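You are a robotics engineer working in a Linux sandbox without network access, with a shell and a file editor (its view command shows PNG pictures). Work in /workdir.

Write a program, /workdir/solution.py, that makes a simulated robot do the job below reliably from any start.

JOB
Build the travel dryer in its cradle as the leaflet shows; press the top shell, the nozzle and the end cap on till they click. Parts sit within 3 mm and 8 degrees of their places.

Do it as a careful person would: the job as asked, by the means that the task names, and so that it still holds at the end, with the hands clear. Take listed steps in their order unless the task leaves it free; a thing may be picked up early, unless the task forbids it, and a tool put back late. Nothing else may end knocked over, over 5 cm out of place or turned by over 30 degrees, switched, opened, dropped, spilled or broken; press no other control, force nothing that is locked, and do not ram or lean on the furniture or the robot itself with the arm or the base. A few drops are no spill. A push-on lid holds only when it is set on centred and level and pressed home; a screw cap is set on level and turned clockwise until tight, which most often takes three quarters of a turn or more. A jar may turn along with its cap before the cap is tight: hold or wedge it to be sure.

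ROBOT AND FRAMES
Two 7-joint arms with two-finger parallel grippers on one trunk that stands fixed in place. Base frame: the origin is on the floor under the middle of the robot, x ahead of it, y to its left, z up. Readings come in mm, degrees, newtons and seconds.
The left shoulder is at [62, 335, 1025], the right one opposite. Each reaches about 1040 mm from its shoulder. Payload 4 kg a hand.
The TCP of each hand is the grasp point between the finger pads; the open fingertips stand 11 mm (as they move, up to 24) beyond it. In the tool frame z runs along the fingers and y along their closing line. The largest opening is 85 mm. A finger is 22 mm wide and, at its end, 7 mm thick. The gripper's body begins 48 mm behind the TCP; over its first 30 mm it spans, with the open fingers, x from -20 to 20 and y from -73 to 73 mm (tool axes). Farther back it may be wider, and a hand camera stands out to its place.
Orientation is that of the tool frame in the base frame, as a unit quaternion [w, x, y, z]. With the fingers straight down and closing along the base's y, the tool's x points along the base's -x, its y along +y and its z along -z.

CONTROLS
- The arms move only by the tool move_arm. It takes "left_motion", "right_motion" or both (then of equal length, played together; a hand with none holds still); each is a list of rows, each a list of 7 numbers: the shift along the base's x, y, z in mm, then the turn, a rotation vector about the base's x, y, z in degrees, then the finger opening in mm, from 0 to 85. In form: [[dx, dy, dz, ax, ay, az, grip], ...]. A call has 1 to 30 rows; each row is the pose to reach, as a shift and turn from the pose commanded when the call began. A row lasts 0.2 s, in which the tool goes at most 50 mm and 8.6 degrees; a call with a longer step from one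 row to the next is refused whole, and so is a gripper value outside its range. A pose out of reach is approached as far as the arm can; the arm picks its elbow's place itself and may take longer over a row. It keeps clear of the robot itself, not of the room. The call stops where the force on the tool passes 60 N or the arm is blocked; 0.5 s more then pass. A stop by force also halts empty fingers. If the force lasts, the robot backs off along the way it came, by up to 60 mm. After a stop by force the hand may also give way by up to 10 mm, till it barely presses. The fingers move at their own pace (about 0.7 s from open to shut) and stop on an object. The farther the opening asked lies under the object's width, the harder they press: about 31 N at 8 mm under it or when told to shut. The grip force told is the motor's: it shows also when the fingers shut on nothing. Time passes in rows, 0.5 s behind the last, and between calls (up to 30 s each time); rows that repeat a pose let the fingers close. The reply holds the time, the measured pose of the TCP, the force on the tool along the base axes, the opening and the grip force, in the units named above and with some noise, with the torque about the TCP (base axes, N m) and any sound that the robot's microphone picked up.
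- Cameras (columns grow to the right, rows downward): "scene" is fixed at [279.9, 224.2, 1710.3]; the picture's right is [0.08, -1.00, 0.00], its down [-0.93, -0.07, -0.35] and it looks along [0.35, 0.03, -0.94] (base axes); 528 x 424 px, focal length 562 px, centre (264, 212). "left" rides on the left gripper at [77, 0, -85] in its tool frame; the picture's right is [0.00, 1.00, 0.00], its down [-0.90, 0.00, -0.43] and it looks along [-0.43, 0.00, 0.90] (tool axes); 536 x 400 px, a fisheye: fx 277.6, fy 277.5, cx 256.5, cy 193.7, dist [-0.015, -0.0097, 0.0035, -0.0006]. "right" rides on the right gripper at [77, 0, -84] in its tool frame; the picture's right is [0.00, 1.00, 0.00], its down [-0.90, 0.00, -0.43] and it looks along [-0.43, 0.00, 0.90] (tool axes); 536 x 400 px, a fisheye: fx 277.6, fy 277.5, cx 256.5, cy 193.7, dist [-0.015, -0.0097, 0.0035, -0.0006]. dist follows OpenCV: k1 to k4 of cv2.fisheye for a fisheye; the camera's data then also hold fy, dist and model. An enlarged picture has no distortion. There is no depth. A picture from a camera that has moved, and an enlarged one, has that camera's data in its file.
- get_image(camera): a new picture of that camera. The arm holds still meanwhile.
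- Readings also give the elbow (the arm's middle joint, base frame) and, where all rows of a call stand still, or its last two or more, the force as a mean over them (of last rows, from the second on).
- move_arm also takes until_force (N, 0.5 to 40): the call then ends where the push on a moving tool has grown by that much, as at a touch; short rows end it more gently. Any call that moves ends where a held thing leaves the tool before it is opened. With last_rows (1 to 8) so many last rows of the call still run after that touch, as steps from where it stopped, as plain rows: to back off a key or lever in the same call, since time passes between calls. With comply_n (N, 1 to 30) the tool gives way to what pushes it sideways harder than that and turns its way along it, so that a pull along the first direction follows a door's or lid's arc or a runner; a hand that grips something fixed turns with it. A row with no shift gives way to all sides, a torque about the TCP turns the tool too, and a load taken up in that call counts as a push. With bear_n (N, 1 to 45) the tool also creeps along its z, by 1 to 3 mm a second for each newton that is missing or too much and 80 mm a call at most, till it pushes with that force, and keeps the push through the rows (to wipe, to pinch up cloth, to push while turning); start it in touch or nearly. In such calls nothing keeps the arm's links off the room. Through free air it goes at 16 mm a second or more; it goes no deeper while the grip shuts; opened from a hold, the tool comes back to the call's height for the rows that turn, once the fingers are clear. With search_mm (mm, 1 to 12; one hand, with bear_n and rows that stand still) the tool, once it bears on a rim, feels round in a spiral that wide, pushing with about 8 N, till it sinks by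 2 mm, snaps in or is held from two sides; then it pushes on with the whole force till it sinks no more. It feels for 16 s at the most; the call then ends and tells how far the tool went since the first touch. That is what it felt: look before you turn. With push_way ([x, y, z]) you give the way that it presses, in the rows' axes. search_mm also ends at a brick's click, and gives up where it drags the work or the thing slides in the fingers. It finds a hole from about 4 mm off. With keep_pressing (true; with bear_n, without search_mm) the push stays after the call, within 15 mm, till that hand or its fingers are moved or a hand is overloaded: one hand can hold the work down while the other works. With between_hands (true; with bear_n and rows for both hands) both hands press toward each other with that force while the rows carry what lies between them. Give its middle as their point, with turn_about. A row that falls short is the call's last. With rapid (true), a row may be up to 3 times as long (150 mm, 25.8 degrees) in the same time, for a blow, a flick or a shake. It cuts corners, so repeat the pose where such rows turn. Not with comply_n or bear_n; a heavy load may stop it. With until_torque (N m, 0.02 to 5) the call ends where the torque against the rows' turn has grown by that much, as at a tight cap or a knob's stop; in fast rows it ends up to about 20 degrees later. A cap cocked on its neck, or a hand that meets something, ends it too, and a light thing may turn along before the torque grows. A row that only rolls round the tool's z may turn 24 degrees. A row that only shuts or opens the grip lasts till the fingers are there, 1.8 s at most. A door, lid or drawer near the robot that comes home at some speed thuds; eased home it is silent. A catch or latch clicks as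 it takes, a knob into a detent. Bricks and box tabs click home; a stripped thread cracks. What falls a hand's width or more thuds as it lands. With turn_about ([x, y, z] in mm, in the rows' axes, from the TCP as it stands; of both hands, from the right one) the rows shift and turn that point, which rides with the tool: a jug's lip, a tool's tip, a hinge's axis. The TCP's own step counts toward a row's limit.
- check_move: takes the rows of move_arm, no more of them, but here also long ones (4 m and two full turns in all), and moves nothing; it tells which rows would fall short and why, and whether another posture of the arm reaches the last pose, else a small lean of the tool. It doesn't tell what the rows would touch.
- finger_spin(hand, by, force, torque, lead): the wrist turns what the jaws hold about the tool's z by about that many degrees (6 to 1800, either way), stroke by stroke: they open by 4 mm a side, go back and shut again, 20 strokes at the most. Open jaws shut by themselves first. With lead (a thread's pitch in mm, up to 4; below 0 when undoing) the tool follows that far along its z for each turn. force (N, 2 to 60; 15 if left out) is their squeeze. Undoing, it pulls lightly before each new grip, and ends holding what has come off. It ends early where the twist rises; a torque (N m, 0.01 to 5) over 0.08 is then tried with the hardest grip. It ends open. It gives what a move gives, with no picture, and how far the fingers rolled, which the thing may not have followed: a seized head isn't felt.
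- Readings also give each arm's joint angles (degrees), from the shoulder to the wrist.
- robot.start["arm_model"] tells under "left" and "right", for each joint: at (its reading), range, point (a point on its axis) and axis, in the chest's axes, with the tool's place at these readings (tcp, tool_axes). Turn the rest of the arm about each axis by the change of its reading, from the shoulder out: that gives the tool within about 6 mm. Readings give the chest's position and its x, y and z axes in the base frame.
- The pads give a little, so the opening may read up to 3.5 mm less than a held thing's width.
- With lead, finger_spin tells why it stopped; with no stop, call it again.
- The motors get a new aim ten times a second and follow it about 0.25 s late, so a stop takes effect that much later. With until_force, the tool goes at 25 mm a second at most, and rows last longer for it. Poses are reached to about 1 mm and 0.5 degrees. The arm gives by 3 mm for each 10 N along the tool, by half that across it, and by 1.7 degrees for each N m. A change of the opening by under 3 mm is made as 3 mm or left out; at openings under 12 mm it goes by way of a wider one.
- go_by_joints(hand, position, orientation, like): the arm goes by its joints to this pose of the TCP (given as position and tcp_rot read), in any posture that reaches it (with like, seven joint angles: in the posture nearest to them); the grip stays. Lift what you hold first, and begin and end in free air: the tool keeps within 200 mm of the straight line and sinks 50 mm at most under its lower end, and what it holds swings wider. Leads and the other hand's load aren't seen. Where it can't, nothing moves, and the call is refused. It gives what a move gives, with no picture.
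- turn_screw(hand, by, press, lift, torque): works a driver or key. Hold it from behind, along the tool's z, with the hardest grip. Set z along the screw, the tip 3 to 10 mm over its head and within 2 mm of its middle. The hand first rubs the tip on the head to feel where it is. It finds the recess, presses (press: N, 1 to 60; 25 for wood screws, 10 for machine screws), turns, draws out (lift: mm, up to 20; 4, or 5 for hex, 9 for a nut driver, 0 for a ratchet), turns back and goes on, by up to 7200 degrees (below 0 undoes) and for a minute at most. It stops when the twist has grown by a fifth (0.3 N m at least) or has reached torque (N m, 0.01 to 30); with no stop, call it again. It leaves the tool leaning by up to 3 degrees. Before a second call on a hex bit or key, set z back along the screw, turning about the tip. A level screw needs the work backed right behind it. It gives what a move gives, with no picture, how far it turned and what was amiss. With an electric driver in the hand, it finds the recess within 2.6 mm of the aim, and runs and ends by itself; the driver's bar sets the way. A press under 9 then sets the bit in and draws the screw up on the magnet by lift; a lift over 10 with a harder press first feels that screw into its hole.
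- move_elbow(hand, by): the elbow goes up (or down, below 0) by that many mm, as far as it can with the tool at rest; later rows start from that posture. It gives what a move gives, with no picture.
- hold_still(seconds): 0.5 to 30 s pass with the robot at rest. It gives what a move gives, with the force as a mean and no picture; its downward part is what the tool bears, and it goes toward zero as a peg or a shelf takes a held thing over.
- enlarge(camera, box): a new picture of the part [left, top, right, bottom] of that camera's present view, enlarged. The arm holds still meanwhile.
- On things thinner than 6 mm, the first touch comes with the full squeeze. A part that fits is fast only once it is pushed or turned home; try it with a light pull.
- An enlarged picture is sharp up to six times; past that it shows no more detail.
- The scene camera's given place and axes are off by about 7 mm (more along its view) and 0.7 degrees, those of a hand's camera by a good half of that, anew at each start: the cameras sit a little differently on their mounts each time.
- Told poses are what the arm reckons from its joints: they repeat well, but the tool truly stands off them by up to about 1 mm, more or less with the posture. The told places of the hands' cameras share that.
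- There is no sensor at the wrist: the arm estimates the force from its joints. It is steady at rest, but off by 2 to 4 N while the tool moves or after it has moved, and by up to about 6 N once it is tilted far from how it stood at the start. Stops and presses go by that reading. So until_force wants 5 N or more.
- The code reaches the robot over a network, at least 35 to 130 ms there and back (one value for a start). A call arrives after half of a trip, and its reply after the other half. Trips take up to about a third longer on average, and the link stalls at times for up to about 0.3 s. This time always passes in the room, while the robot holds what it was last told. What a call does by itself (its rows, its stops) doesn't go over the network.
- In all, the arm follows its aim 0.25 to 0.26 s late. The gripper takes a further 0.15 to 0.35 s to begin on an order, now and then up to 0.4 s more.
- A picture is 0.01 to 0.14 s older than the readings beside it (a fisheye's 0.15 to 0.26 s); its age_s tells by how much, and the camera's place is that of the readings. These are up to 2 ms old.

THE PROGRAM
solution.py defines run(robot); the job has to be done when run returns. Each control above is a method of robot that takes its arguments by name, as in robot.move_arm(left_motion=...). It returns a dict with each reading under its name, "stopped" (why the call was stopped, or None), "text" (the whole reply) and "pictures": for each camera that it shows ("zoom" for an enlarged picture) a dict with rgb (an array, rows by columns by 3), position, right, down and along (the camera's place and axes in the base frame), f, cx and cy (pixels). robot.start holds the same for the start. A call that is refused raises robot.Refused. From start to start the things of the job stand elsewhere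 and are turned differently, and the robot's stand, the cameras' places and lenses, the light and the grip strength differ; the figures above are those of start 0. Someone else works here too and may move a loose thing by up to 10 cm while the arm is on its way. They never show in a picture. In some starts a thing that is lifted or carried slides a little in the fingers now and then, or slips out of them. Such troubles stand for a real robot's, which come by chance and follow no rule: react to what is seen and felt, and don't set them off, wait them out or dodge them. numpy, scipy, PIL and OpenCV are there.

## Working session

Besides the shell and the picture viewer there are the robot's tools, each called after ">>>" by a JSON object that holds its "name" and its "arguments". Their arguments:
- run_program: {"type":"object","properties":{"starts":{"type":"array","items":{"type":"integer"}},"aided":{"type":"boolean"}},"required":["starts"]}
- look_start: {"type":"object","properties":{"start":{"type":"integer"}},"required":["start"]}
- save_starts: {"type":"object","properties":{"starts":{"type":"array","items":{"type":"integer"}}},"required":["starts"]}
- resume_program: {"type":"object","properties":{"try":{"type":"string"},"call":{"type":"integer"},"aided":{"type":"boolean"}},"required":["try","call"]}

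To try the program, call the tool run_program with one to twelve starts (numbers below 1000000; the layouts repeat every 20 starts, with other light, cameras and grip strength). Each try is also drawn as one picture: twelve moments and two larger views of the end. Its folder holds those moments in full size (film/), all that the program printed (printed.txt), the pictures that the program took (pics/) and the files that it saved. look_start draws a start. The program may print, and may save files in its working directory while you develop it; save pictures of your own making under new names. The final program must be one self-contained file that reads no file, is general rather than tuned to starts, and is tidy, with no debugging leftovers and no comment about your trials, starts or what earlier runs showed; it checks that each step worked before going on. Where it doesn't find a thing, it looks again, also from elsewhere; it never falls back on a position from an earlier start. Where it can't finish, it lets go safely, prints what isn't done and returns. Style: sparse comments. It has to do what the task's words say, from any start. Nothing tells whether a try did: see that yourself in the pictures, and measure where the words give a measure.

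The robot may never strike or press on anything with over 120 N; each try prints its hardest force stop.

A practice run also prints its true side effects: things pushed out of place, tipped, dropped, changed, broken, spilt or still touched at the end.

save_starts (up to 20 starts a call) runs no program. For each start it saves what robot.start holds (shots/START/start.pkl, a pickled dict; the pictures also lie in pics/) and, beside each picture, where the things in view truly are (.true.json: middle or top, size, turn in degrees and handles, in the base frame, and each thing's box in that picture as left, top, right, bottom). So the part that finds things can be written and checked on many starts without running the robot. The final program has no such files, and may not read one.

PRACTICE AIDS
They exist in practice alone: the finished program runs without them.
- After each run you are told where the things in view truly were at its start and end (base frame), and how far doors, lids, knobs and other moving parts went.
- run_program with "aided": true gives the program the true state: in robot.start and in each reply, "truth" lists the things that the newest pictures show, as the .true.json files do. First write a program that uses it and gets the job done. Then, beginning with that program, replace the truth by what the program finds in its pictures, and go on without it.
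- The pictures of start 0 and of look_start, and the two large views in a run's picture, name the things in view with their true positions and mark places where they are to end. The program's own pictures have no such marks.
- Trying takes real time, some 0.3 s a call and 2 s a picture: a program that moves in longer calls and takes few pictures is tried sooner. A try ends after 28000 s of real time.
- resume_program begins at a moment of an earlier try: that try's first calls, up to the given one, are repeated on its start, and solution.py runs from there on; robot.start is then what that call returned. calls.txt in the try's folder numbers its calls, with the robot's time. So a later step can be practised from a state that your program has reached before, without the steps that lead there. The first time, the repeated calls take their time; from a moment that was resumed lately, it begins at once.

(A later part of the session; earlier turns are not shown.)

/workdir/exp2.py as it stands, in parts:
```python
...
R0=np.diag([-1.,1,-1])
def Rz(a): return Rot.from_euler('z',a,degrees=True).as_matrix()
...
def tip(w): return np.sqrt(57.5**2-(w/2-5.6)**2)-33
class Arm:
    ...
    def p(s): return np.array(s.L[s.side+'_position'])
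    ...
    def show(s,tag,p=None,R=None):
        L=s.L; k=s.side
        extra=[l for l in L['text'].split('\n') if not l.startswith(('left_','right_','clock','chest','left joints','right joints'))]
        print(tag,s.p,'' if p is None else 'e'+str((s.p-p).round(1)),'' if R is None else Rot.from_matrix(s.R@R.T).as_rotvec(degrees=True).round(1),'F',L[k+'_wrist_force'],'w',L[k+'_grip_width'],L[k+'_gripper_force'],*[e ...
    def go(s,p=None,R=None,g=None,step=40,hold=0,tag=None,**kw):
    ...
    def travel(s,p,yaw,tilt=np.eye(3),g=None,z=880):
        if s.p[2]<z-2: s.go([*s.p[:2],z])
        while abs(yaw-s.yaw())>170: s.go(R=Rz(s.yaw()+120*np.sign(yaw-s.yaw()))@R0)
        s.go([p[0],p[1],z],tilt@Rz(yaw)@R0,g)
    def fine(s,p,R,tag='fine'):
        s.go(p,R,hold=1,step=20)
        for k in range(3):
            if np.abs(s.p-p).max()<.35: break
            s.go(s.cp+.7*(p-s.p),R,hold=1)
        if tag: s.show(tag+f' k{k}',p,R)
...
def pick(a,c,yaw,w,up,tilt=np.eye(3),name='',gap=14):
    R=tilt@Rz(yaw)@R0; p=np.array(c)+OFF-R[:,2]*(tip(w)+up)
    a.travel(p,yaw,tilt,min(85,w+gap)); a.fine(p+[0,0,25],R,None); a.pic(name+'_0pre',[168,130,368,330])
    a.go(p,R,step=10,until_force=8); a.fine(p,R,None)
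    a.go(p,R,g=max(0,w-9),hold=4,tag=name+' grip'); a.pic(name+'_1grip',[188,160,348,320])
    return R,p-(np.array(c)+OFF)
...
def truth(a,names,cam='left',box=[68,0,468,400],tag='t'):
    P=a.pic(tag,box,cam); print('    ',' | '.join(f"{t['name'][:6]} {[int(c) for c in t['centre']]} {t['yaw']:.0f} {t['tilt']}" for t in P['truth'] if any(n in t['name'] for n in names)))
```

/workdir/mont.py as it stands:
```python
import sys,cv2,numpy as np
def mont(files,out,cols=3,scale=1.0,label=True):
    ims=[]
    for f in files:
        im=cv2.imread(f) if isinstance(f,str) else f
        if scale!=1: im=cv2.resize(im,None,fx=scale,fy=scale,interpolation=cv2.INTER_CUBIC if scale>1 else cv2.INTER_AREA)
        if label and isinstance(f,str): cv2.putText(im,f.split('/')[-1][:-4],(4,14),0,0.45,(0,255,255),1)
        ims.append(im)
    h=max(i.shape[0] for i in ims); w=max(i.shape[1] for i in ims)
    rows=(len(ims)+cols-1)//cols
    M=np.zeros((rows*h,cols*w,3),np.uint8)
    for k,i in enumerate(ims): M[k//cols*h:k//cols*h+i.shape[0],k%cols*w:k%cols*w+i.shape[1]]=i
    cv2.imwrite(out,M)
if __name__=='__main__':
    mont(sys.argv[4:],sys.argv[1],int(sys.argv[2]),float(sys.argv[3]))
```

View /workdir/v/a.png

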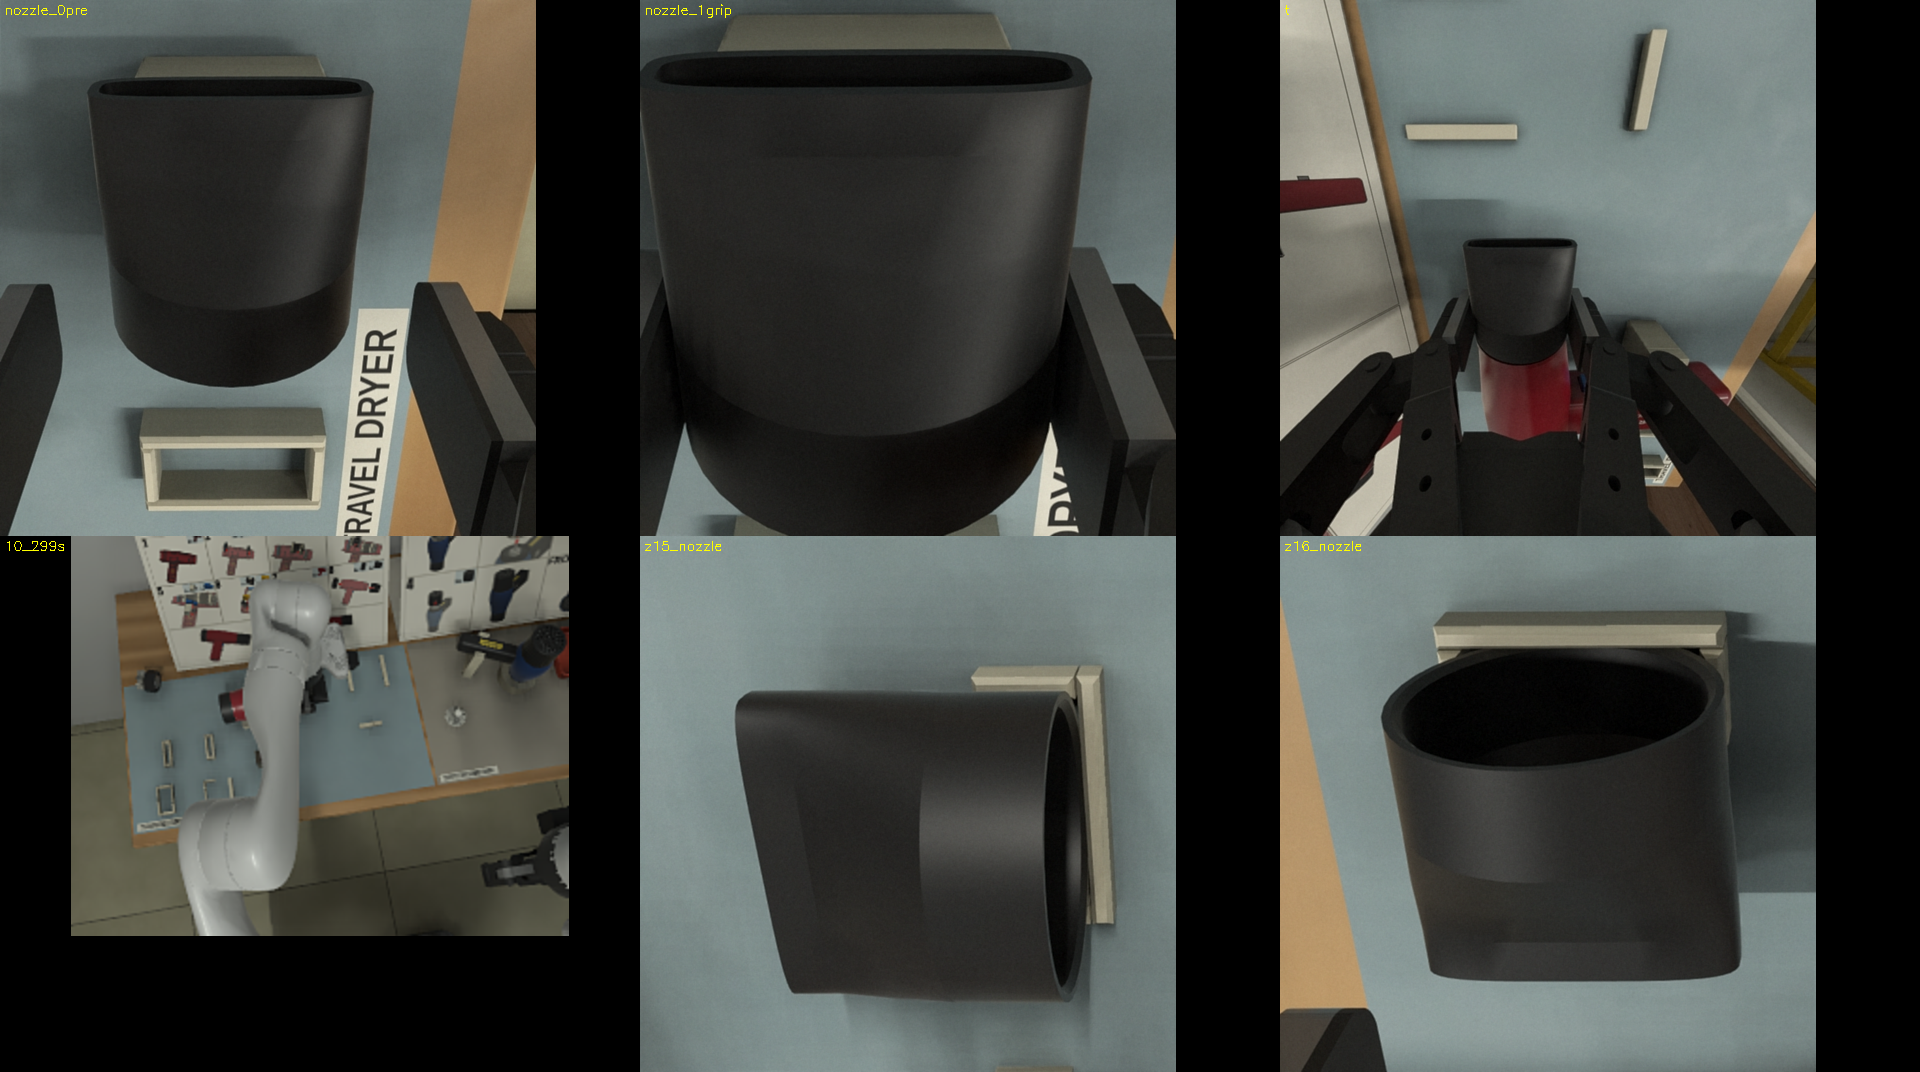

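```bash
cd /workdir; cat exp2.py > solution.py; cat >> solution.py <<'E'
def run(robot):
    a=Arm(robot,'left'); w=52; sg=-1
    R=Rz(-270)@R0; p=S+[0,-70.5,tip(w)-6]
    for d in [(0,0),(-1.5,0),(1.5,0),(0,-1.5),(0,1.5),(0,-3)]:
        q=p+[d[0],0,d[1]]
        a.fine(q+[0,-17,0],R,None)
        a.go(q-[0,sg*3,0],R,step=2,until_force=6,tag=f'touch{d}')
        a.go(a.p+[0,-8,0])
    a.fine(p+[0,-17,0],R,None)
    a.go(p+[0,-1,0],R,step=2,hold=2,tag='slide'); truth(a,['shell','nozzle'])
    a.go(g=w+14,hold=3,tag='open'); truth(a,['shell','nozzle'])
    a.go(a.p+[0,0,45]); a.go(S+[0,-110.5-25,60],g=0,hold=2); q=S+[0,-110.5-11-10,tip(0)-8]; a.fine(q,R,'pre')
    a.go(q+[0,25,0],R,step=2,until_force=6,tag='touch'); truth(a,['shell','nozzle'])
    for f in [10,14,18,21,24,27]:
        a.L=robot.move_arm(left_motion=[[0,0,0,0,0,0,0]]*6,bear_n=f,push_way=[0,-sg,0]); a.cp=a.p; a.show(f'bear{f}'); truth(a,['shell','nozzle'])
        if 'heard' in a.L['text']: break
    a.go(a.p+[0,-15,0],tag='back'); truth(a,['shell','nozzle','cap'])
E
```

```text
(no output)
```

>>> {"name": "resume_program", "arguments": {"try": "011_start3", "call": 235, "aided": true}}

```text
start 3: the program ran to its end; ended at 338 s after 54 calls; force stops 0; side effects: td nozzle is still touched; picture: runs/012_start3/film.png
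truly, at the start (base frame, mm): heater middle [765.0, 425.0, 760.0], turned 152.0 degrees; fan motor middle [830.0, 521.0, 760.0], turned -130.0 degrees; mouth grille middle [682.0, 420.0, 761.0], turned 0.0 degrees; intake screen middle [682.0, 500.0, 764.0], turned 0.0 degrees; cold shot button middle [623.0, 182.0, 750.0], turned -84.0 degrees; switch block middle [568.0, 179.0, 750.0], turned 60.0 degrees; capacitor middle [593.0, 11.0, 750.0], turned -13.0 degrees; cord inlet middle [561.0, 288.0, 750.0], turned 100.0 degrees; top shell middle [730.0, 98.0, 763.0], turned -90.0 degrees; slim nozzle middle [596.0, 410.0, 766.0], turned 90.0 degrees; end cap middle [595.0, 511.0, 769.0], turned 180.0 degrees; bottom shell middle [690.0, 293.0, 771.0], turned -90.0 degrees; filter cap middle [728.0, -188.0, 884.0], turned -25.0 degrees; lint basket middle [728.0, -188.0, 883.0], turned -90.0 degrees
truly, at the end (base frame, mm): heater middle [744.0, 276.0, 788.0], turned 31.0 degrees; fan motor middle [830.0, 521.0, 760.0], turned -130.0 degrees; mouth grille middle [745.0, 244.0, 788.0], turned 12.0 degrees; intake screen middle [741.0, 352.0, 789.0], turned 11.0 degrees; cold shot button middle [700.0, 303.0, 787.0], turned -88.0 degrees; switch block middle [671.0, 302.0, 786.0], turned -88.0 degrees; capacitor middle [641.0, 307.0, 785.0], turned -88.0 degrees; cord inlet middle [618.0, 306.0, 785.0], turned -88.0 degrees; top shell middle [690.0, 295.0, 802.0], turned -88.0 degrees; slim nozzle middle [745.0, 209.0, 787.0], turned 109.0 degrees; end cap middle [750.0, 433.0, 751.0], turned -158.0 degrees; bottom shell middle [690.0, 295.0, 772.0], turned -88.0 degrees; travel dryer leaflet middle [939.0, 255.0, 873.0], turned -91.0 degrees; new fan middle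 [668.0, -53.0, 752.0], turned -90.0 degrees; blow-dryer body middle [750.0, -142.0, 813.0], turned -25.0 degrees; lint basket middle [728.0, -188.0, 883.0], turned -90.0 degrees
touch(0, 0) [743.8 206.8 801.3] e[  0.2 -18.4   1.2] [ 0.   0.  -0.2] F [1.6, -1.9, 1.7] w 52.8 31.9 stopped in row: the force on the tool changed by as much as w
touch(-1.5, 0) [742.7 206.7 800.9] e[  0.6 -18.5   0.8] [-0.2 -0.2 -0. ] F [1.9, 0.0, 2.0] w 52.8 31.9 stopped in row: the force on the tool changed by as much as w
touch(1.5, 0) [744.3 206.5 799.9] e[ -0.8 -18.7  -0.2] [ 0.2 -0.1 -0. ] F [1.7, -0.4, 0.0] w 52.8 31.9 stopped in row: the force on the tool changed by as much as w
touch(0, -1.5) [743.4 206.9 799. ] e[ -0.2 -18.3   0.4] [-0.2 -0.  -0. ] F [0.1, -2.0, 0.5] w 52.8 31.8 stopped in row: the force on the tool changed by as much as w
touch(0, 1.5) [744.1 209.9 801.9] e[  0.5 -15.3   0.3] [ 0.2 -0.1 -0. ] F [0.9, -3.2, 2.2] w 52.8 32.1 stopped in row: the force on the tool changed by as much as w
touch(0, -3) [743.8 206.4 797.8] e[  0.2 -18.8   0.7] [-0.5 -0.2 -0. ] F [0.0, -2.2, 1.2] w 52.8 32.2 stopped in row: the force on the tool changed by as much as w
slide [744.1 214.  801.6] e[ 0.5 -7.2  1.5] [-0.2  0.1 -0.1] F [3.3, -7.7, 1.4] w 52.8 32.8
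     top sh [690, 293, 801] -89 0 | slim n [743, 203, 785] 146 91 | bottom [690, 294, 771] -90 0
open [744.2 214.  801.7] e[0.1 0.  0.1] [-0.1 -0.1  0. ] F [0.8, 0.1, 0.8] w 66.3 0.2
     top sh [690, 293, 801] -90 0 | slim n [743, 203, 785] 153 90 | bottom [690, 293, 771] -90 0
pre k0 [743.8 161.2 801.5] e[ 0.2  0.  -0. ] [ 0.3  0.  -0. ] F [1.6, -0.8, 1.7] w 0.0 31.3
touch [743.8 166.3 802.5] e[  0.2 -19.9   1. ] [ 0.1 -0.2 -0.2] F [3.7, -1.6, -0.3] w 0.0 29.1 stopped in row: the force on the tool changed by as much as w
     top sh [690, 293, 801] -90 0 | slim n [743, 203, 785] -180 90 | bottom [690, 294, 771] -90 0
bear10 [743.5 167.2 802.1]   F [3.7, -9.2, 2.1] w 0.0 29.1
     top sh [690, 294, 801] -89 0 | slim n [743, 203, 785] 148 90 | bottom [690, 294, 771] -90 0
bear14 [743.8 172.3 803.1]   F [6.2, -10.8, 1.0] w 0.0 28.7
     top sh [690, 295, 803] -88 2 | slim n [745, 209, 787] 101 93 | bottom [691, 295, 772] -88 2
bear18 [744.8 174.4 805.6]   F [6.7, -17.6, 3.0] w 0.0 28.7 heard: pop
     top sh [690, 295, 803] -87 2 | slim n [745, 210, 789] 119 91 | bottom [691, 295, 773] -87 2
back [743.6 172.8 801.5] e[-1.2 13.4 -4.1] [-0.1  0.1  0.3] F [1.1, -2.3, 2.7] w 0.0 28.8 heard: snap
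     capaci [641, 307, 785] -88 2 | top sh [690, 295, 802] -88 2 | slim n [745, 209, 787] 109 92 | end ca [750, 433, 751] -158 180 | bottom [690, 295, 772] -88 2
```

```bash
cd /workdir; cat exp2.py > solution.py; cat >> solution.py <<'E'
def press(a,d,n=22,lim=30,step=1.0):
    out=[]
    for k in range(n):
        a.go(a.cp+np.array(d)*step,hold=1); F=np.array(a.L['left_wrist_force'])
        h=[l for l in a.L['text'].split('\n') if 'heard' in l]
        out.append(f"{a.p[1]:.1f}/{(a.cp-a.p)[1]:.1f}:{F.round().astype(int).tolist()}{h or ''}")
        if h or abs(F@d)>lim: break
    print(' '.join(out))
def run(robot):
    a=Arm(robot,'left')
    for name,c,w,yaw,end,sg in [('nozzle',[596,425,766],52,-270,-60.5-10,-1),('end cap',[595,511,768.5],57,-90,62.5+11,1)]:
        pick(a,c,yaw,w,-6,name=name)
        R=Rz(yaw)@R0; p=S+[0,end,tip(w)-6]
        a.travel(p+[0,sg*22,0],yaw,z=860); a.fine(p+[0,sg*18,0],R,'hover'); truth(a,['shell',name])
        a.go(p+[0,sg*12,0],R,step=2)
        press(a,np.array([0,-sg,0]),n=24)
        truth(a,['shell','nozzle','cap'])
        a.go(g=w+14,hold=3,tag='open'); a.go(a.p+[0,0,50]); truth(a,['shell','nozzle','cap'],tag=name+'_done')
E
```

```text
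(no output)
```

>>> {"name": "resume_program", "arguments": {"try": "011_start3", "call": 185, "aided": true}}

```text
start 3: the program ran to its end; ended at 322 s after 95 calls; force stops 0; side effects: none; picture: runs/013_start3/film.png
truly, at the start (base frame, mm): heater middle [765.0, 425.0, 760.0], turned 152.0 degrees; fan motor middle [830.0, 521.0, 760.0], turned -130.0 degrees; mouth grille middle [682.0, 420.0, 761.0], turned 0.0 degrees; intake screen middle [682.0, 500.0, 764.0], turned 0.0 degrees; cold shot button middle [623.0, 182.0, 750.0], turned -84.0 degrees; switch block middle [568.0, 179.0, 750.0], turned 60.0 degrees; capacitor middle [593.0, 11.0, 750.0], turned -13.0 degrees; cord inlet middle [561.0, 288.0, 750.0], turned 100.0 degrees; top shell middle [730.0, 98.0, 763.0], turned -90.0 degrees; slim nozzle middle [596.0, 410.0, 766.0], turned 90.0 degrees; end cap middle [595.0, 511.0, 769.0], turned 180.0 degrees; bottom shell middle [690.0, 293.0, 771.0], turned -90.0 degrees; filter cap middle [728.0, -188.0, 884.0], turned -25.0 degrees; lint basket middle [728.0, -188.0, 883.0], turned -90.0 degrees
truly, at the end (base frame, mm): heater middle [743.0, 272.0, 786.0], turned -91.0 degrees; fan motor middle [830.0, 521.0, 760.0], turned -130.0 degrees; mouth grille middle [743.0, 240.0, 786.0], turned -1.0 degrees; intake screen middle [743.0, 347.0, 786.0], turned -1.0 degrees; cold shot button middle [700.0, 300.0, 785.0], turned -90.0 degrees; switch block middle [671.0, 300.0, 785.0], turned -90.0 degrees; capacitor middle [642.0, 307.0, 785.0], turned -90.0 degrees; cord inlet middle [618.0, 307.0, 785.0], turned -90.0 degrees; top shell middle [690.0, 293.0, 801.0], turned -90.0 degrees; slim nozzle middle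 [740.0, 201.0, 781.0], turned 97.0 degrees; end cap middle [743.0, 412.0, 751.0], turned 81.0 degrees; bottom shell middle [690.0, 293.0, 771.0], turned -90.0 degrees; travel dryer leaflet middle [939.0, 255.0, 873.0], turned -91.0 degrees; new fan middle [668.0, -53.0, 752.0], turned -90.0 degrees; filter cap middle [728.0, -188.0, 884.0], turned -25.0 degrees; lint basket middle [728.0, -188.0, 883.0], turned -90.0 degrees
nozzle grip [596.8 425.3 780.9] e[0.2 0.6 0.8] [-0.   0.2 -0.2] F [1.4, -0.3, 1.9] w 52.5 32.7
hover k2 [743.5 203.9 799.8] e[-0.1 -0.3 -0.3] [-0.   0.2 -0.2] F [0.4, -1.5, 1.9] w 52.5 32.5
     top sh [690, 293, 801] -90 0 | slim n [743, 189, 785] 127 90 | bottom [690, 293, 771] -90 0
211.6/-0.4:[0, 1, 2] 212.2/0.0:[0, 0, 2] 212.7/0.5:[0, -1, 2] 213.5/0.7:[0, -2, 2] 213.8/1.4:[2, -3, 1] 214.3/1.9:[2, -4, 1] 214.5/2.7:[2, -4, 1] 214.9/3.3:[2, -4, 2] 215.4/0.0:[2, -4, 2] 216.0/0.4:[2, -5, 2] 217.9/-0.5:[4, -3, 2] 218.4/0.0:[5, -5, 2] 218.9/0.5:[4, -5, 2] 219.1/1.3:[4, -6, 2] 219.8/1.6:[4, -6, 2] 220.2/2.2:[4, -7, 2] 220.4/3.0:[5, -8, 2] 221.0/3.4:[5, -9, 2] 221.3/0.0:[5, -9, 2] 221.9/0.4:[5, -9, 2] 222.2/1.1:[7, -10, 2] 222.6/1.7:[7, -11, 2] 222.9/2.4:[7, -12, 2] 223.4/2.9:[6, -12, 3]
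     capaci [641, 307, 785] -87 2 | top sh [690, 295, 803] -88 2 | slim n [746, 208, 789] -53 90 | end ca [595, 511, 769] 180 90 | bottom [691, 295, 773] -87 2
open [746.3 222.9 803.2] e[ 0.3 -3.4  0.5] [-0.3 -0.  -0.2] F [1.6, 0.5, 0.5] w 66.3 0.0
     capaci [642, 307, 785] -90 0 | top sh [690, 293, 801] -90 0 | slim n [740, 202, 781] 97 102 | end ca [595, 511, 769] 180 90 | bottom [690, 293, 771] -90 0
end cap grip [595.6 511.  781.3] e[ 0.   0.3 -0.2] [ 0.  -0.3  0.3] F [-0.1, -1.1, 5.1] w 57.2 38.8
hover k0 [743.3 384.2 798.9] e[-0.3  0.  -0.1] [ 0.2 -0.1  0.2] F [1.0, -0.7, 0.7] w 57.2 38.2
     top sh [690, 293, 801] -90 0 | end ca [742, 385, 786] -174 90 | bottom [690, 293, 771] -90 0
377.0/0.2:[1, 0, 1] 376.0/0.2:[0, 1, 1] 375.2/0.0:[0, 1, 2] 374.0/0.2:[1, 1, 0] 373.1/0.1:[2, 0, 1] 372.3/-0.1:[2, 0, 1] 372.0/-0.8:[2, 0, 1] 370.1/0.1:[1, 0, 1] 368.6/0.6:[0, 1, 1] 368.7/-0.5:[0, 0, 0] 367.6/-0.4:[0, 0, 1] 367.1/-0.9:[0, 1, 1] 366.9/-1.7:[1, 3, 1] 366.7/-2.5:[2, 4, 1] 366.5/-3.3:[2, 5, 0] 366.5/0.0:[2, 6, 1] 366.5/-1.0:[2, 6, 0] 366.4/-1.9:[1, 8, 2] 366.4/-2.9:[1, 9, 1] 366.2/-3.7:[2, 9, 1] 366.2/0.0:[2, 10, 1] 366.1/-0.9:[2, 11, 2] 366.0/-1.8:[2, 12, 1] 366.0/-2.8:[2, 12, 1]
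     capaci [642, 307, 785] -90 0 | top sh [690, 292, 801] -90 0 | slim n [739, 201, 781] 97 102 | end ca [743, 367, 786] -159 89 | bottom [690, 292, 771] -90 0 | filter [728, -188, 884] -25 0
open [743.8 366.6 799. ] e[-0.1  3.4  0. ] [ 0.2 -0.2  0.1] F [0.3, 0.3, 0.1] w 70.7 0.0
     capaci [642, 307, 785] -90 0 | top sh [690, 293, 801] -90 0 | slim n [740, 201, 781] 97 102 | end ca [743, 412, 751] 81 180 | bottom [690, 293, 771] -90 0 | filter [728, -188, 884] -25 0
```

```bash
cd /workdir; grep -n "" runs/013_start3/calls.txt | sed -n '186,215p' | tr '\n' ';' | cut -c1-900; cat exp2.py > solution.py; cat >> solution.py <<'E'
def raw(a,d,n=1,hold=1,g=None,**kw):
    g=a.g if g is None else g; a.g=g
    rows=[[*(np.array(d)*k/n).tolist(),0,0,0,g] for k in list(range(1,n+1))+[n]*hold]
    a.L=a.r.move_arm(left_motion=rows,**kw); a.cp=a.p
    t=[l[:230] for l in a.L['text'].split('\n') if not l.startswith(('left_','right_','clock','chest','left joints','right joints'))]
    print(d,a.L['clock'],a.p,a.L['left_wrist_force'],a.L['left_wrist_torque'],a.L['left_grip_width'],*t)
    return 'heard' in a.L['text']
def run(robot):
    a=Arm(robot,'left')
    for name,c,w,yaw,end,sg in [('nozzle',[596,425,766],52,-270,-60.5-10,-1),('end cap',[595,511,768.5],57,-90,62.5+11,1)]:
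        pick(a,c,yaw,w,-6,name=name)
        R=Rz(yaw)@R0; p=S+[0,end,tip(w)-6]
        a.travel(p+[0,sg*22,0],yaw,z=860); a.fine(p+[0,sg*18,0],R,'hover')
        a.go(p+[0,sg*10,0],R,step=2)
        for k in range(12):
            if raw(a,[0,-sg*4,0],2,2) or abs(a.L['left_wrist_force'][1])>29: break
        truth(a,['shell','nozzle','end cap'])
        for k in range(8):
            raw(a,[0,sg*3,0],1,2)
            if a.L['left_wrist_force'][1]*sg<3: break
        raw(a,[0,0,0],1,3,g=w+14); a.go(a.p+[0,0,50]); truth(a,['shell','nozzle','end cap'],tag=name+'_done')
E
```

```text
186:186 224.8 s move_arm;187:187 226.4 s move_arm;188:188 227.3 s move_arm;189:189 228.3 s move_arm;190:190 228.3 s enlarge;191:191 229.9 s move_arm;192:192 230.9 s move_arm;193:193 231.8 s move_arm;194:194 232.8 s move_arm;195:195 233.7 s move_arm;196:196 235.7 s move_arm;197:197 235.7 s enlarge;198:198 236.9 s move_arm;199:199 239.1 s move_arm;200:200 240.6 s move_arm;201:201 241.6 s move_arm;202:202 242.5 s move_arm;203:203 242.6 s enlarge;204:204 244.0 s move_arm;205:205 244.9 s move_arm;206:206 245.8 s move_arm;207:207 246.8 s move_arm;208:208 247.8 s move_arm;209:209 248.7 s move_arm;210:210 249.7 s move_arm;211:211 250.6 s move_arm;212:212 251.6 s move_arm;213:213 252.6 s move_arm;214:214 253.5 s move_arm;215:215 254.5 s move_arm;
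```

>>> {"name": "resume_program", "arguments": {"try": "011_start3", "call": 185, "aided": true}}

```text
start 3: the program ran to its end; ended at 317 s after 76 calls; force stops 0; side effects: none; picture: runs/014_start3/film.png
truly, at the start (base frame, mm): heater middle [765.0, 425.0, 760.0], turned 152.0 degrees; fan motor middle [830.0, 521.0, 760.0], turned -130.0 degrees; mouth grille middle [682.0, 420.0, 761.0], turned 0.0 degrees; intake screen middle [682.0, 500.0, 764.0], turned 0.0 degrees; cold shot button middle [623.0, 182.0, 750.0], turned -84.0 degrees; switch block middle [568.0, 179.0, 750.0], turned 60.0 degrees; capacitor middle [593.0, 11.0, 750.0], turned -13.0 degrees; cord inlet middle [561.0, 288.0, 750.0], turned 100.0 degrees; top shell middle [730.0, 98.0, 763.0], turned -90.0 degrees; slim nozzle middle [596.0, 410.0, 766.0], turned 90.0 degrees; end cap middle [595.0, 511.0, 769.0], turned 180.0 degrees; bottom shell middle [690.0, 293.0, 771.0], turned -90.0 degrees; filter cap middle [728.0, -188.0, 884.0], turned -25.0 degrees; lint basket middle [728.0, -188.0, 883.0], turned -90.0 degrees
truly, at the end (base frame, mm): fan motor middle [830.0, 521.0, 760.0], turned -130.0 degrees; top shell middle [690.0, 293.0, 801.0], turned -90.0 degrees; slim nozzle middle [742.0, 205.0, 785.0], turned 130.0 degrees; end cap middle [743.0, 366.0, 786.0], turned 178.0 degrees; bottom shell middle [690.0, 293.0, 771.0], turned -90.0 degrees; travel dryer leaflet middle [939.0, 255.0, 873.0], turned -91.0 degrees; new fan middle [668.0, -53.0, 752.0], turned -90.0 degrees; filter cap middle [728.0, -188.0, 884.0], turned -25.0 degrees; lint basket middle [728.0, -188.0, 883.0], turned -90.0 degrees
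[0, -3, 0] 263.2 [746.6 226.5 805.3] [10.4, -20.0, 2.1] [-0.44, -0.02, 0.29] 52.5
[0, -3, 0] 264.3 [746.1 226.  805. ] [9.0, -16.8, 1.4] [-0.41, -0.05, 0.19] 52.5
[0, -3, 0] 265.5 [746.4 225.7 804.3] [6.3, -14.0, 1.6] [-0.48, -0.13, 0.12] 52.5
[0, -3, 0] 266.6 [746.1 225.4 803.9] [6.7, -11.2, 1.4] [-0.45, -0.08, 0.0] 52.5
[0, -3, 0] 267.8 [745.9 224.9 803.4] [5.5, -7.6, 2.1] [-0.42, 0.0, -0.08] 52.5
[0, 0, 0] 270.8 [745.4 224.  803.1] [2.0, -0.6, 0.3] [0.19, 0.18, -0.03] 66.0
     top sh [690, 294, 801] -90 0 | slim n [742, 206, 785] 132 93 | end ca [595, 511, 769] 180 90 | bottom [690, 293, 771] -90 0
end cap grip [595.8 510.8 781.9] e[0.2 0.1 0.4] [-0.1 -0.2 -0.2] F [0.9, -0.3, 1.2] w 57.2 38.4
hover k0 [743.8 383.9 799. ] e[ 0.2 -0.3 -0. ] [-0.1 -0.2 -0.2] F [0.6, -1.0, 0.4] w 57.2 38.4
[0, -4, 0] 294.4 [743.7 372.3 798.7] [2.0, 1.2, 0.8] [-0.29, 0.25, -0.1] 57.2
[0, -4, 0] 295.7 [743.3 368.  798.7] [2.1, 1.9, 0.6] [-0.24, 0.21, 0.04] 57.2
[0, -4, 0] 297.1 [743.7 366.1 799.2] [2.6, 3.5, -0.2] [-0.15, 0.05, -0.05] 57.2
[0, -4, 0] 298.4 [743.8 366.  799.4] [1.8, 7.8, 0.1] [-0.17, 0.06, -0.08] 57.2
[0, -4, 0] 299.8 [743.7 365.8 799.5] [2.8, 11.7, 0.0] [-0.19, 0.04, -0.1] 57.2
[0, -4, 0] 301.1 [743.8 365.7 799.7] [2.2, 14.2, 0.0] [-0.11, 0.05, -0.12] 57.2
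[0, -4, 0] 302.5 [743.7 365.6 799.5] [2.6, 17.9, 0.7] [-0.06, 0.03, -0.16] 57.2
[0, -4, 0] 303.8 [743.7 365.4 799.5] [2.2, 21.7, 1.0] [0.01, 0.06, -0.22] 57.2
[0, -4, 0] 305.2 [744.2 364.5 799.8] [2.0, 24.2, 1.3] [0.26, 0.07, -0.28] 57.2 heard: snap, pop
     top sh [690, 292, 801] -91 0 | slim n [742, 204, 785] 126 94 | end ca [744, 365, 787] -160 89 | bottom [690, 292, 771] -90 0
[0, 3, 0] 306.4 [744.3 364.5 799.9] [2.2, 22.0, 1.0] [0.3, 0.07, -0.21] 57.2
[0, 3, 0] 307.6 [744.3 364.5 799.9] [3.6, 19.1, -0.2] [0.29, -0.08, -0.19] 57.2 heard: snap
[0, 3, 0] 308.7 [744.3 364.5 799.8] [2.1, 15.9, 1.8] [0.34, 0.21, -0.1] 57.2
[0, 3, 0] 309.9 [744.2 364.6 799.7] [3.5, 13.1, -0.1] [0.36, -0.02, -0.04] 57.2
[0, 3, 0] 311.1 [744.2 364.7 799.5] [2.0, 10.1, 1.5] [0.31, 0.1, 0.0] 57.2
[0, 3, 0] 312.2 [743.9 364.8 799.3] [3.4, 7.2, -1.4] [0.26, -0.05, 0.14] 57.2
[0, 3, 0] 313.4 [744.  365.  799.3] [2.3, 4.2, -0.4] [0.22, 0.02, 0.2] 57.2
[0, 3, 0] 314.5 [744.2 365.2 798.9] [1.6, 2.7, -0.7] [0.14, -0.12, 0.18] 57.2
[0, 0, 0] 316.3 [743.9 364.2 798.7] [0.6, 0.1, 1.6] [0.04, -0.08, -0.02] 71.2
     top sh [690, 293, 801] -90 0 | slim n [742, 205, 785] 130 93 | end ca [743, 366, 786] 178 90 | bottom [690, 293, 771] -90 0
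```

```bash
cd /workdir; head -22 runs/014_start3/printed.txt | cut -c1-220; python3 mont.py v/a.png 2 1 runs/014_start3/nozzle_done.png "runs/014_start3/end cap_done.png"
```

```text
nozzle grip [597.  424.5 780.5] e[ 0.4 -0.2  0.4] [0.2 0.  0.1] F [1.4, -1.4, 1.6] w 52.5 32.3
hover k2 [744.  204.2 800.4] e[0.4 0.  0.3] [0.  0.  0.1] F [1.6, -0.5, 2.2] w 52.5 31.8
[0, 4, 0] 244.9 [744.2 213.7 801. ] [2.5, -5.6, 0.4] [-0.01, -0.08, -0.05] 52.5
[0, 4, 0] 246.2 [744.8 217.7 801.8] [4.1, -4.5, 1.5] [-0.03, 0.05, -0.14] 52.5
[0, 4, 0] 247.6 [745.2 219.1 802. ] [4.1, -7.3, 1.6] [0.0, -0.17, -0.13] 52.5
[0, 4, 0] 249.0 [746.2 220.7 803.1] [6.5, -11.2, 0.9] [0.06, -0.08, -0.15] 52.5
[0, 4, 0] 250.3 [746.4 222.  803.6] [6.9, -12.9, 0.6] [-0.05, -0.19, -0.16] 52.5
[0, 4, 0] 251.7 [747.1 223.8 804.6] [8.2, -16.4, 1.2] [-0.01, -0.22, -0.17] 52.5
[0, 4, 0] 253.0 [746.7 225.6 804.8] [7.8, -17.5, 1.6] [-0.31, -0.4, 0.28] 52.5
[0, 4, 0] 254.4 [746.7 225.9 805.2] [7.7, -20.1, 1.9] [-0.39, -0.38, 0.4] 52.5
[0, 4, 0] 255.8 [746.9 226.5 806.1] [9.0, -23.7, 1.5] [-0.51, -0.45, 0.61] 52.5
[0, 4, 0] 257.1 [747.1 226.9 806.2] [8.6, -26.7, 2.9] [-0.48, -0.41, 0.74] 52.5
[0, 4, 0] 258.5 [747.4 227.5 807.3] [11.5, -31.5, 1.8] [-0.37, -0.17, 0.78] 52.5
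     top sh [689, 297, 805] -87 3 | slim n [747, 212, 794] -72 88 | end ca [595, 511, 769] 180 90 | bottom [691, 296, 774] -87 3
[0, -3, 0] 259.7 [747.3 227.3 807. ] [11.1, -29.0, 2.4] [-0.34, -0.16, 0.7] 52.5
[0, -3, 0] 260.9 [747.  226.9 806.6] [9.9, -25.1, 1.6] [-0.37, -0.11, 0.64] 52.5
[0, -3, 0] 262.0 [746.9 226.7 805.7] [10.3, -22.0, 2.3] [-0.44, -0.01, 0.38] 52.5
[0, -3, 0] 263.2 [746.6 226.5 805.3] [10.4, -20.0, 2.1] [-0.44, -0.02, 0.29] 52.5
[0, -3, 0] 264.3 [746.1 226.  805. ] [9.0, -16.8, 1.4] [-0.41, -0.05, 0.19] 52.5
[0, -3, 0] 265.5 [746.4 225.7 804.3] [6.3, -14.0, 1.6] [-0.48, -0.13, 0.12] 52.5
[0, -3, 0] 266.6 [746.1 225.4 803.9] [6.7, -11.2, 1.4] [-0.45, -0.08, 0.0] 52.5
[0, -3, 0] 267.8 [745.9 224.9 803.4] [5.5, -7.6, 2.1] [-0.42, 0.0, -0.08] 52.5
```

View /workdir/v/a.png

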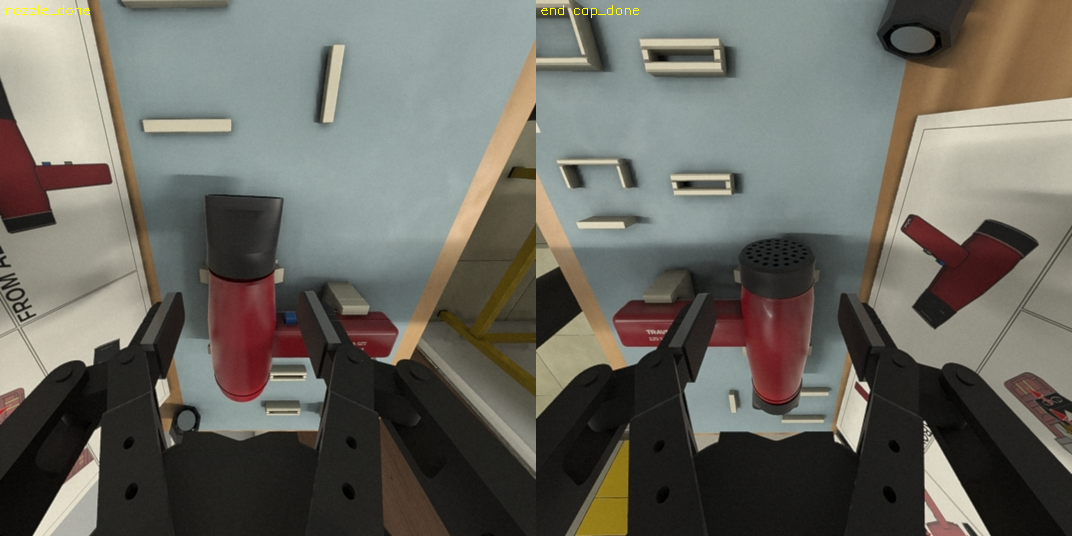

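```bash
cd /workdir; cat exp2.py > solution.py; cat >> solution.py <<'E'
def raw(a,d,n=1,hold=1,g=None,**kw):
    g=a.g if g is None else g; a.g=g
    rows=[[*(np.array(d)*k/n).tolist(),0,0,0,g] for k in list(range(1,n+1))+[n]*hold]
    a.L=a.r.move_arm(left_motion=rows,**kw); a.cp=a.p
    t=[l[:60] for l in a.L['text'].split('\n') if not l.startswith(('left_','right_','clock','chest','left joints','right joints'))]
    print(d[1],a.p,np.round(a.L['left_wrist_force']).astype(int).tolist(),*t,end='; ')
    return 'heard' in a.L['text']
def push(a,sg,lim,step=4,n=14):
    for k in range(n):
        if raw(a,[0,-sg*step,0],2,1) or a.L['left_wrist_force'][1]*sg>lim: break
    print()
def relieve(a,sg):
    for k in range(5):
        f=a.L['left_wrist_force'][1]*sg
        if f<2.5: break
        raw(a,[0,round(sg*max(2,.85*f),1),0],4,1)
    print()
def run(robot):
    a=Arm(robot,'left'); N=['shell','nozzle','end cap']
    name,c,w,yaw,end,sg='nozzle',[596,425,766],52,-270,-60.5-10,-1
    pick(a,c,yaw,w,-6,name=name)
    R=Rz(yaw)@R0; p=S+[0,end,tip(w)-6]
    a.travel(p+[0,sg*22,0],yaw,z=860); a.fine(p+[0,sg*18,0],R,None)
    a.go(p+[0,sg*10,0],R,step=2)
    push(a,sg,11); relieve(a,sg); truth(a,N)
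    raw(a,[0,0,0],1,3,g=w+14); print(); truth(a,N)
    a.go(a.p+[0,0,45]); a.go(S+[0,-110.5-28,60],g=0,hold=2); q=S+[0,-110.5-11-10,tip(0)-8]; a.fine(q,R,None)
    push(a,sg,29); truth(a,N); relieve(a,sg); a.go(a.p+[0,-10,0]); truth(a,N)
    a.go(a.p+[0,0,60],g=66,hold=2); a.go(p+[0,0,45]); a.fine(p,R,None); a.go(g=w-9,hold=4); 
    push(a,1,30,step=3); truth(a,N)
E
```

```text
(no output)
```

>>> {"name": "resume_program", "arguments": {"try": "011_start3", "call": 185, "aided": true}}

```text
start 3: the program ran to its end; ended at 300 s after 68 calls; force stops 0; side effects: td nozzle is still touched; picture: runs/015_start3/film.png
truly, at the start (base frame, mm): heater middle [765.0, 425.0, 760.0], turned 152.0 degrees; fan motor middle [830.0, 521.0, 760.0], turned -130.0 degrees; mouth grille middle [682.0, 420.0, 761.0], turned 0.0 degrees; intake screen middle [682.0, 500.0, 764.0], turned 0.0 degrees; cold shot button middle [623.0, 182.0, 750.0], turned -84.0 degrees; switch block middle [568.0, 179.0, 750.0], turned 60.0 degrees; capacitor middle [593.0, 11.0, 750.0], turned -13.0 degrees; cord inlet middle [561.0, 288.0, 750.0], turned 100.0 degrees; top shell middle [730.0, 98.0, 763.0], turned -90.0 degrees; slim nozzle middle [596.0, 410.0, 766.0], turned 90.0 degrees; end cap middle [595.0, 511.0, 769.0], turned 180.0 degrees; bottom shell middle [690.0, 293.0, 771.0], turned -90.0 degrees; filter cap middle [728.0, -188.0, 884.0], turned -25.0 degrees; lint basket middle [728.0, -188.0, 883.0], turned -90.0 degrees
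truly, at the end (base frame, mm): heater middle [743.0, 273.0, 786.0], turned 84.0 degrees; fan motor middle [830.0, 521.0, 760.0], turned -130.0 degrees; mouth grille middle [743.0, 241.0, 786.0], turned 3.0 degrees; cold shot button middle [700.0, 301.0, 785.0], turned -90.0 degrees; top shell middle [690.0, 294.0, 801.0], turned -90.0 degrees; slim nozzle middle [740.0, 160.0, 780.0], turned 90.0 degrees; end cap middle [595.0, 511.0, 769.0], turned 180.0 degrees; bottom shell middle [690.0, 293.0, 771.0], turned -90.0 degrees; travel dryer leaflet middle [939.0, 255.0, 873.0], turned -91.0 degrees; new fan middle [668.0, -53.0, 752.0], turned -90.0 degrees; blow-dryer body middle [750.0, -142.0, 813.0], turned -25.0 degrees; lint basket middle [728.0, -188.0, 883.0], turned -90.0 degrees; filter cap middle [728.0, -188.0, 884.0], turned -25.0 degrees; dryer repair leaflet middle [935.0, -188.0, 873.0], turned -90.0 degrees
nozzle grip [597.1 424.9 780.6] e[0.5 0.2 0.5] [0.  0.  0.1] F [0.3, -0.5, 1.9] w 52.5 32.3
4 [744.2 213.8 800.7] [1, -5, 1]; 4 [744.9 216.1 801.9] [3, -7, 0]; 4 [745.3 219.1 802.2] [5, -8, 1]; 4 [745.5 220.4 802.5] [6, -10, 2]; 4 [746.5 222.5 803.9] [6, -13, 1]; 
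-11.0 [745.4 220.7 801.9] [2, -2, 1]; 
     top sh [690, 294, 802] -88 1 | slim n [745, 206, 787] 49 91 | end ca [595, 511, 769] 180 90 | bottom [690, 295, 772] -88 1
0 [743.7 221.8 800.9] [1, 0, 0]; 
     top sh [690, 294, 801] -90 0 | slim n [740, 202, 781] 94 103 | end ca [595, 511, 769] 180 90 | bottom [690, 293, 771] -90 0
4 [744.3 164.  801.2] [-1, -2, 2]; 4 [743.8 165.3 801.9] [0, -4, 2]; 4 [743.5 167.4 801.8] [2, -7, 1]; 4 [743.7 168.2 803. ] [2, -11, 2]; 4 [743.8 168.6 803.3] [3, -14, 2]; 4 [743.8 169.3 804.3] [3, -18, 2]; 4 [743.6 170.  805.3] [5, -21, 3]; 4 [744.2 170.7 806.1] [7, -24, 3]; 4 [744.4 171.2 806.2] [6, -28, 2]; 4 [744.3 171.7 806.9] [8, -31, 2]; 
     top sh [688, 295, 804] -87 4 | slim n [743, 208, 783] 84 99 | end ca [595, 511, 769] 180 90 | bottom [689, 296, 774] -86 4
-26.1 [743.3 169.1 803.2] [2, -6, 2]; -5.5 [742.9 167.9 800.8] [-1, -3, 2]; -2.7 [743.4 166.1 801.1] [-2, -1, 1]; 
     top sh [690, 294, 801] -90 0 | slim n [739, 202, 781] 93 100 | end ca [595, 511, 769] 180 90 | bottom [690, 293, 771] -90 0
-3 [742.7 220.8 800.5] [-2, 2, 3]; -3 [742.1 218.5 800.2] [-3, 3, 2]; -3 [743.3 213.7 800.2] [0, 1, 0]; -3 [744.  210.  800.1] [0, -1, -1]; -3 [743.5 207.3 800.2] [1, 0, 0]; -3 [743.1 204.6 800.1] [3, 0, 0]; -3 [743.2 201.1 799.9] [2, -2, 0]; -3 [743.6 197.7 799.9] [1, 0, 1]; -3 [743.6 195.4 799.8] [0, 0, 0]; -3 [743.4 191.8 799.3] [1, 1, 2]; -3 [743.5 189.1 799.8] [1, 1, 2]; -3 [743.9 186.3 799.4] [1, -1, 1]; -3 [743.2 182.9 799.6] [1, 0, 0]; -3 [743.4 180.4 799.3] [2, 0, 0]; 
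     top sh [690, 294, 801] -90 0 | slim n [740, 161, 780] 90 101 | end ca [595, 511, 769] 180 90 | bottom [690, 293, 771] -90 0
```

```bash
cd /workdir; cat exp2.py > solution.py; cat >> solution.py <<'E'
def run(robot):
    a=Arm(robot,'left'); w=52; sg=-1; a.g=43
    R=Rz(-270)@R0; p=S+[0,-70.5,tip(w)-6]
    for d in [(0,0),(-2,0),(2,0),(0,-2),(0,2),(0,-4),(0,4),(-4,0),(4,0)]:
        q=p+[d[0],0,d[1]]
        a.fine(q+[0,-17,0],R,None); o=[]
        for k in range(5):
            a.L=robot.move_arm(left_motion=[[0,2,0,0,0,0,43],[0,4,0,0,0,0,43],[0,4,0,0,0,0,43]]); 
            o.append(f"{(a.p-p).round(1).tolist()}{np.round(a.L['left_wrist_force']).astype(int).tolist()}".replace(' ',''))
            if a.L['left_wrist_force'][1]<-7: break
        print(d,*o[1:])
        a.L=robot.move_arm(left_motion=[[0,-2*(k+1),0,0,0,0,43],[0,-4*(k+1),0,0,0,0,43]])
    truth(a,['shell','nozzle'])
E
```

```text
(no output)
```

>>> {"name": "resume_program", "arguments": {"try": "011_start3", "call": 235, "aided": true}}

```text
start 3: the program ran to its end; ended at 348 s after 62 calls; force stops 0; side effects: td nozzle is still touched; picture: runs/016_start3/film.png
truly, at the start (base frame, mm): heater middle [765.0, 425.0, 760.0], turned 152.0 degrees; fan motor middle [830.0, 521.0, 760.0], turned -130.0 degrees; mouth grille middle [682.0, 420.0, 761.0], turned 0.0 degrees; intake screen middle [682.0, 500.0, 764.0], turned 0.0 degrees; cold shot button middle [623.0, 182.0, 750.0], turned -84.0 degrees; switch block middle [568.0, 179.0, 750.0], turned 60.0 degrees; capacitor middle [593.0, 11.0, 750.0], turned -13.0 degrees; cord inlet middle [561.0, 288.0, 750.0], turned 100.0 degrees; top shell middle [730.0, 98.0, 763.0], turned -90.0 degrees; slim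 nozzle middle [596.0, 410.0, 766.0], turned 90.0 degrees; end cap middle [595.0, 511.0, 769.0], turned 180.0 degrees; bottom shell middle [690.0, 293.0, 771.0], turned -90.0 degrees; filter cap middle [728.0, -188.0, 884.0], turned -25.0 degrees; lint basket middle [728.0, -188.0, 883.0], turned -90.0 degrees
truly, at the end (base frame, mm): fan motor middle [830.0, 521.0, 760.0], turned -130.0 degrees; cold shot button middle [700.0, 302.0, 785.0], turned -90.0 degrees; top shell middle [690.0, 294.0, 801.0], turned -89.0 degrees; slim nozzle middle [746.0, 195.0, 783.0], turned 100.0 degrees; end cap middle [736.0, 411.0, 751.0], turned 105.0 degrees; bottom shell middle [690.0, 294.0, 771.0], turned -89.0 degrees; travel dryer leaflet middle [939.0, 255.0, 873.0], turned -91.0 degrees; new fan middle [668.0, -53.0, 752.0], turned -90.0 degrees; blow-dryer body middle [750.0, -142.0, 813.0], turned -25.0 degrees; lint basket middle [728.0, -188.0, 883.0], turned -90.0 degrees; filter cap middle [728.0, -188.0, 884.0], turned -25.0 degrees; dryer repair leaflet middle [935.0, -188.0, 873.0], turned -90.0 degrees
(0, 0) [0.6,-14.9,2.2][4,-7,2]
(-2, 0) [-1.4,-15.1,1.5][4,-6,2] [-1.9,-14.3,2.1][5,-10,3]
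(2, 0) [2.6,-15.6,1.5][4,-7,2]
(0, -2) [0.7,-15.4,-0.4][4,-7,2] [1.5,-13.4,0.1][4,-9,2]
(0, 2) [0.1,-12.3,1.7][3,-4,1] [0.7,-8.7,2.0][3,-6,2] [1.1,-7.6,2.7][3,-8,3]
(0, -4) [0.6,-14.5,-2.2][1,-5,1] [0.9,-13.2,-1.4][3,-8,2]
(0, 4) [0.4,-11.6,3.9][2,-6,0] [1.1,-9.7,4.7][4,-8,0]
(-4, 0) [-3.8,-13.0,0.2][5,-5,1] [-3.9,-12.0,0.3][6,-9,1]
(4, 0) [3.8,-12.1,1.9][2,-7,1] [3.7,-11.6,1.6][3,-10,1]
     top sh [690, 294, 801] -89 0 | slim n [746, 195, 783] 100 95 | bottom [690, 294, 771] -89 0
```

```bash
cd /workdir; cat exp2.py > solution.py; cat >> solution.py <<'E'
def run(robot):
    a=Arm(robot,'left'); w=52; sg=-1
    pick(a,[596,425,766],-270,w,-6,name='nozzle')
    R=Rz(-270)@R0; p=S+[0,-70.5,tip(w)-6]
    a.travel(p+[0,sg*22,0],-270,z=860)
    for d in [(0,0),(-2,0),(2,0),(0,-2),(0,2),(0,-4),(0,4),(-4,0),(4,0)]:
        q=p+[d[0],0,d[1]]
        a.fine(q+[0,-17,0],R,None); o=[]
        for k in range(6):
            a.L=robot.move_arm(left_motion=[[0,2,0,0,0,0,43],[0,4,0,0,0,0,43],[0,4,0,0,0,0,43]]); 
            o.append(f"{(a.p-p).round(1).tolist()}{np.round(a.L['left_wrist_force']).astype(int).tolist()}".replace(' ',''))
            if a.L['left_wrist_force'][1]<-7: break
        print(d,*o)
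        a.L=robot.move_arm(left_motion=[[0,-2*(k+1),0,0,0,0,43],[0,-4*(k+1),0,0,0,0,43]])
    truth(a,['shell','nozzle'])
E
```

```text
(no output)
```

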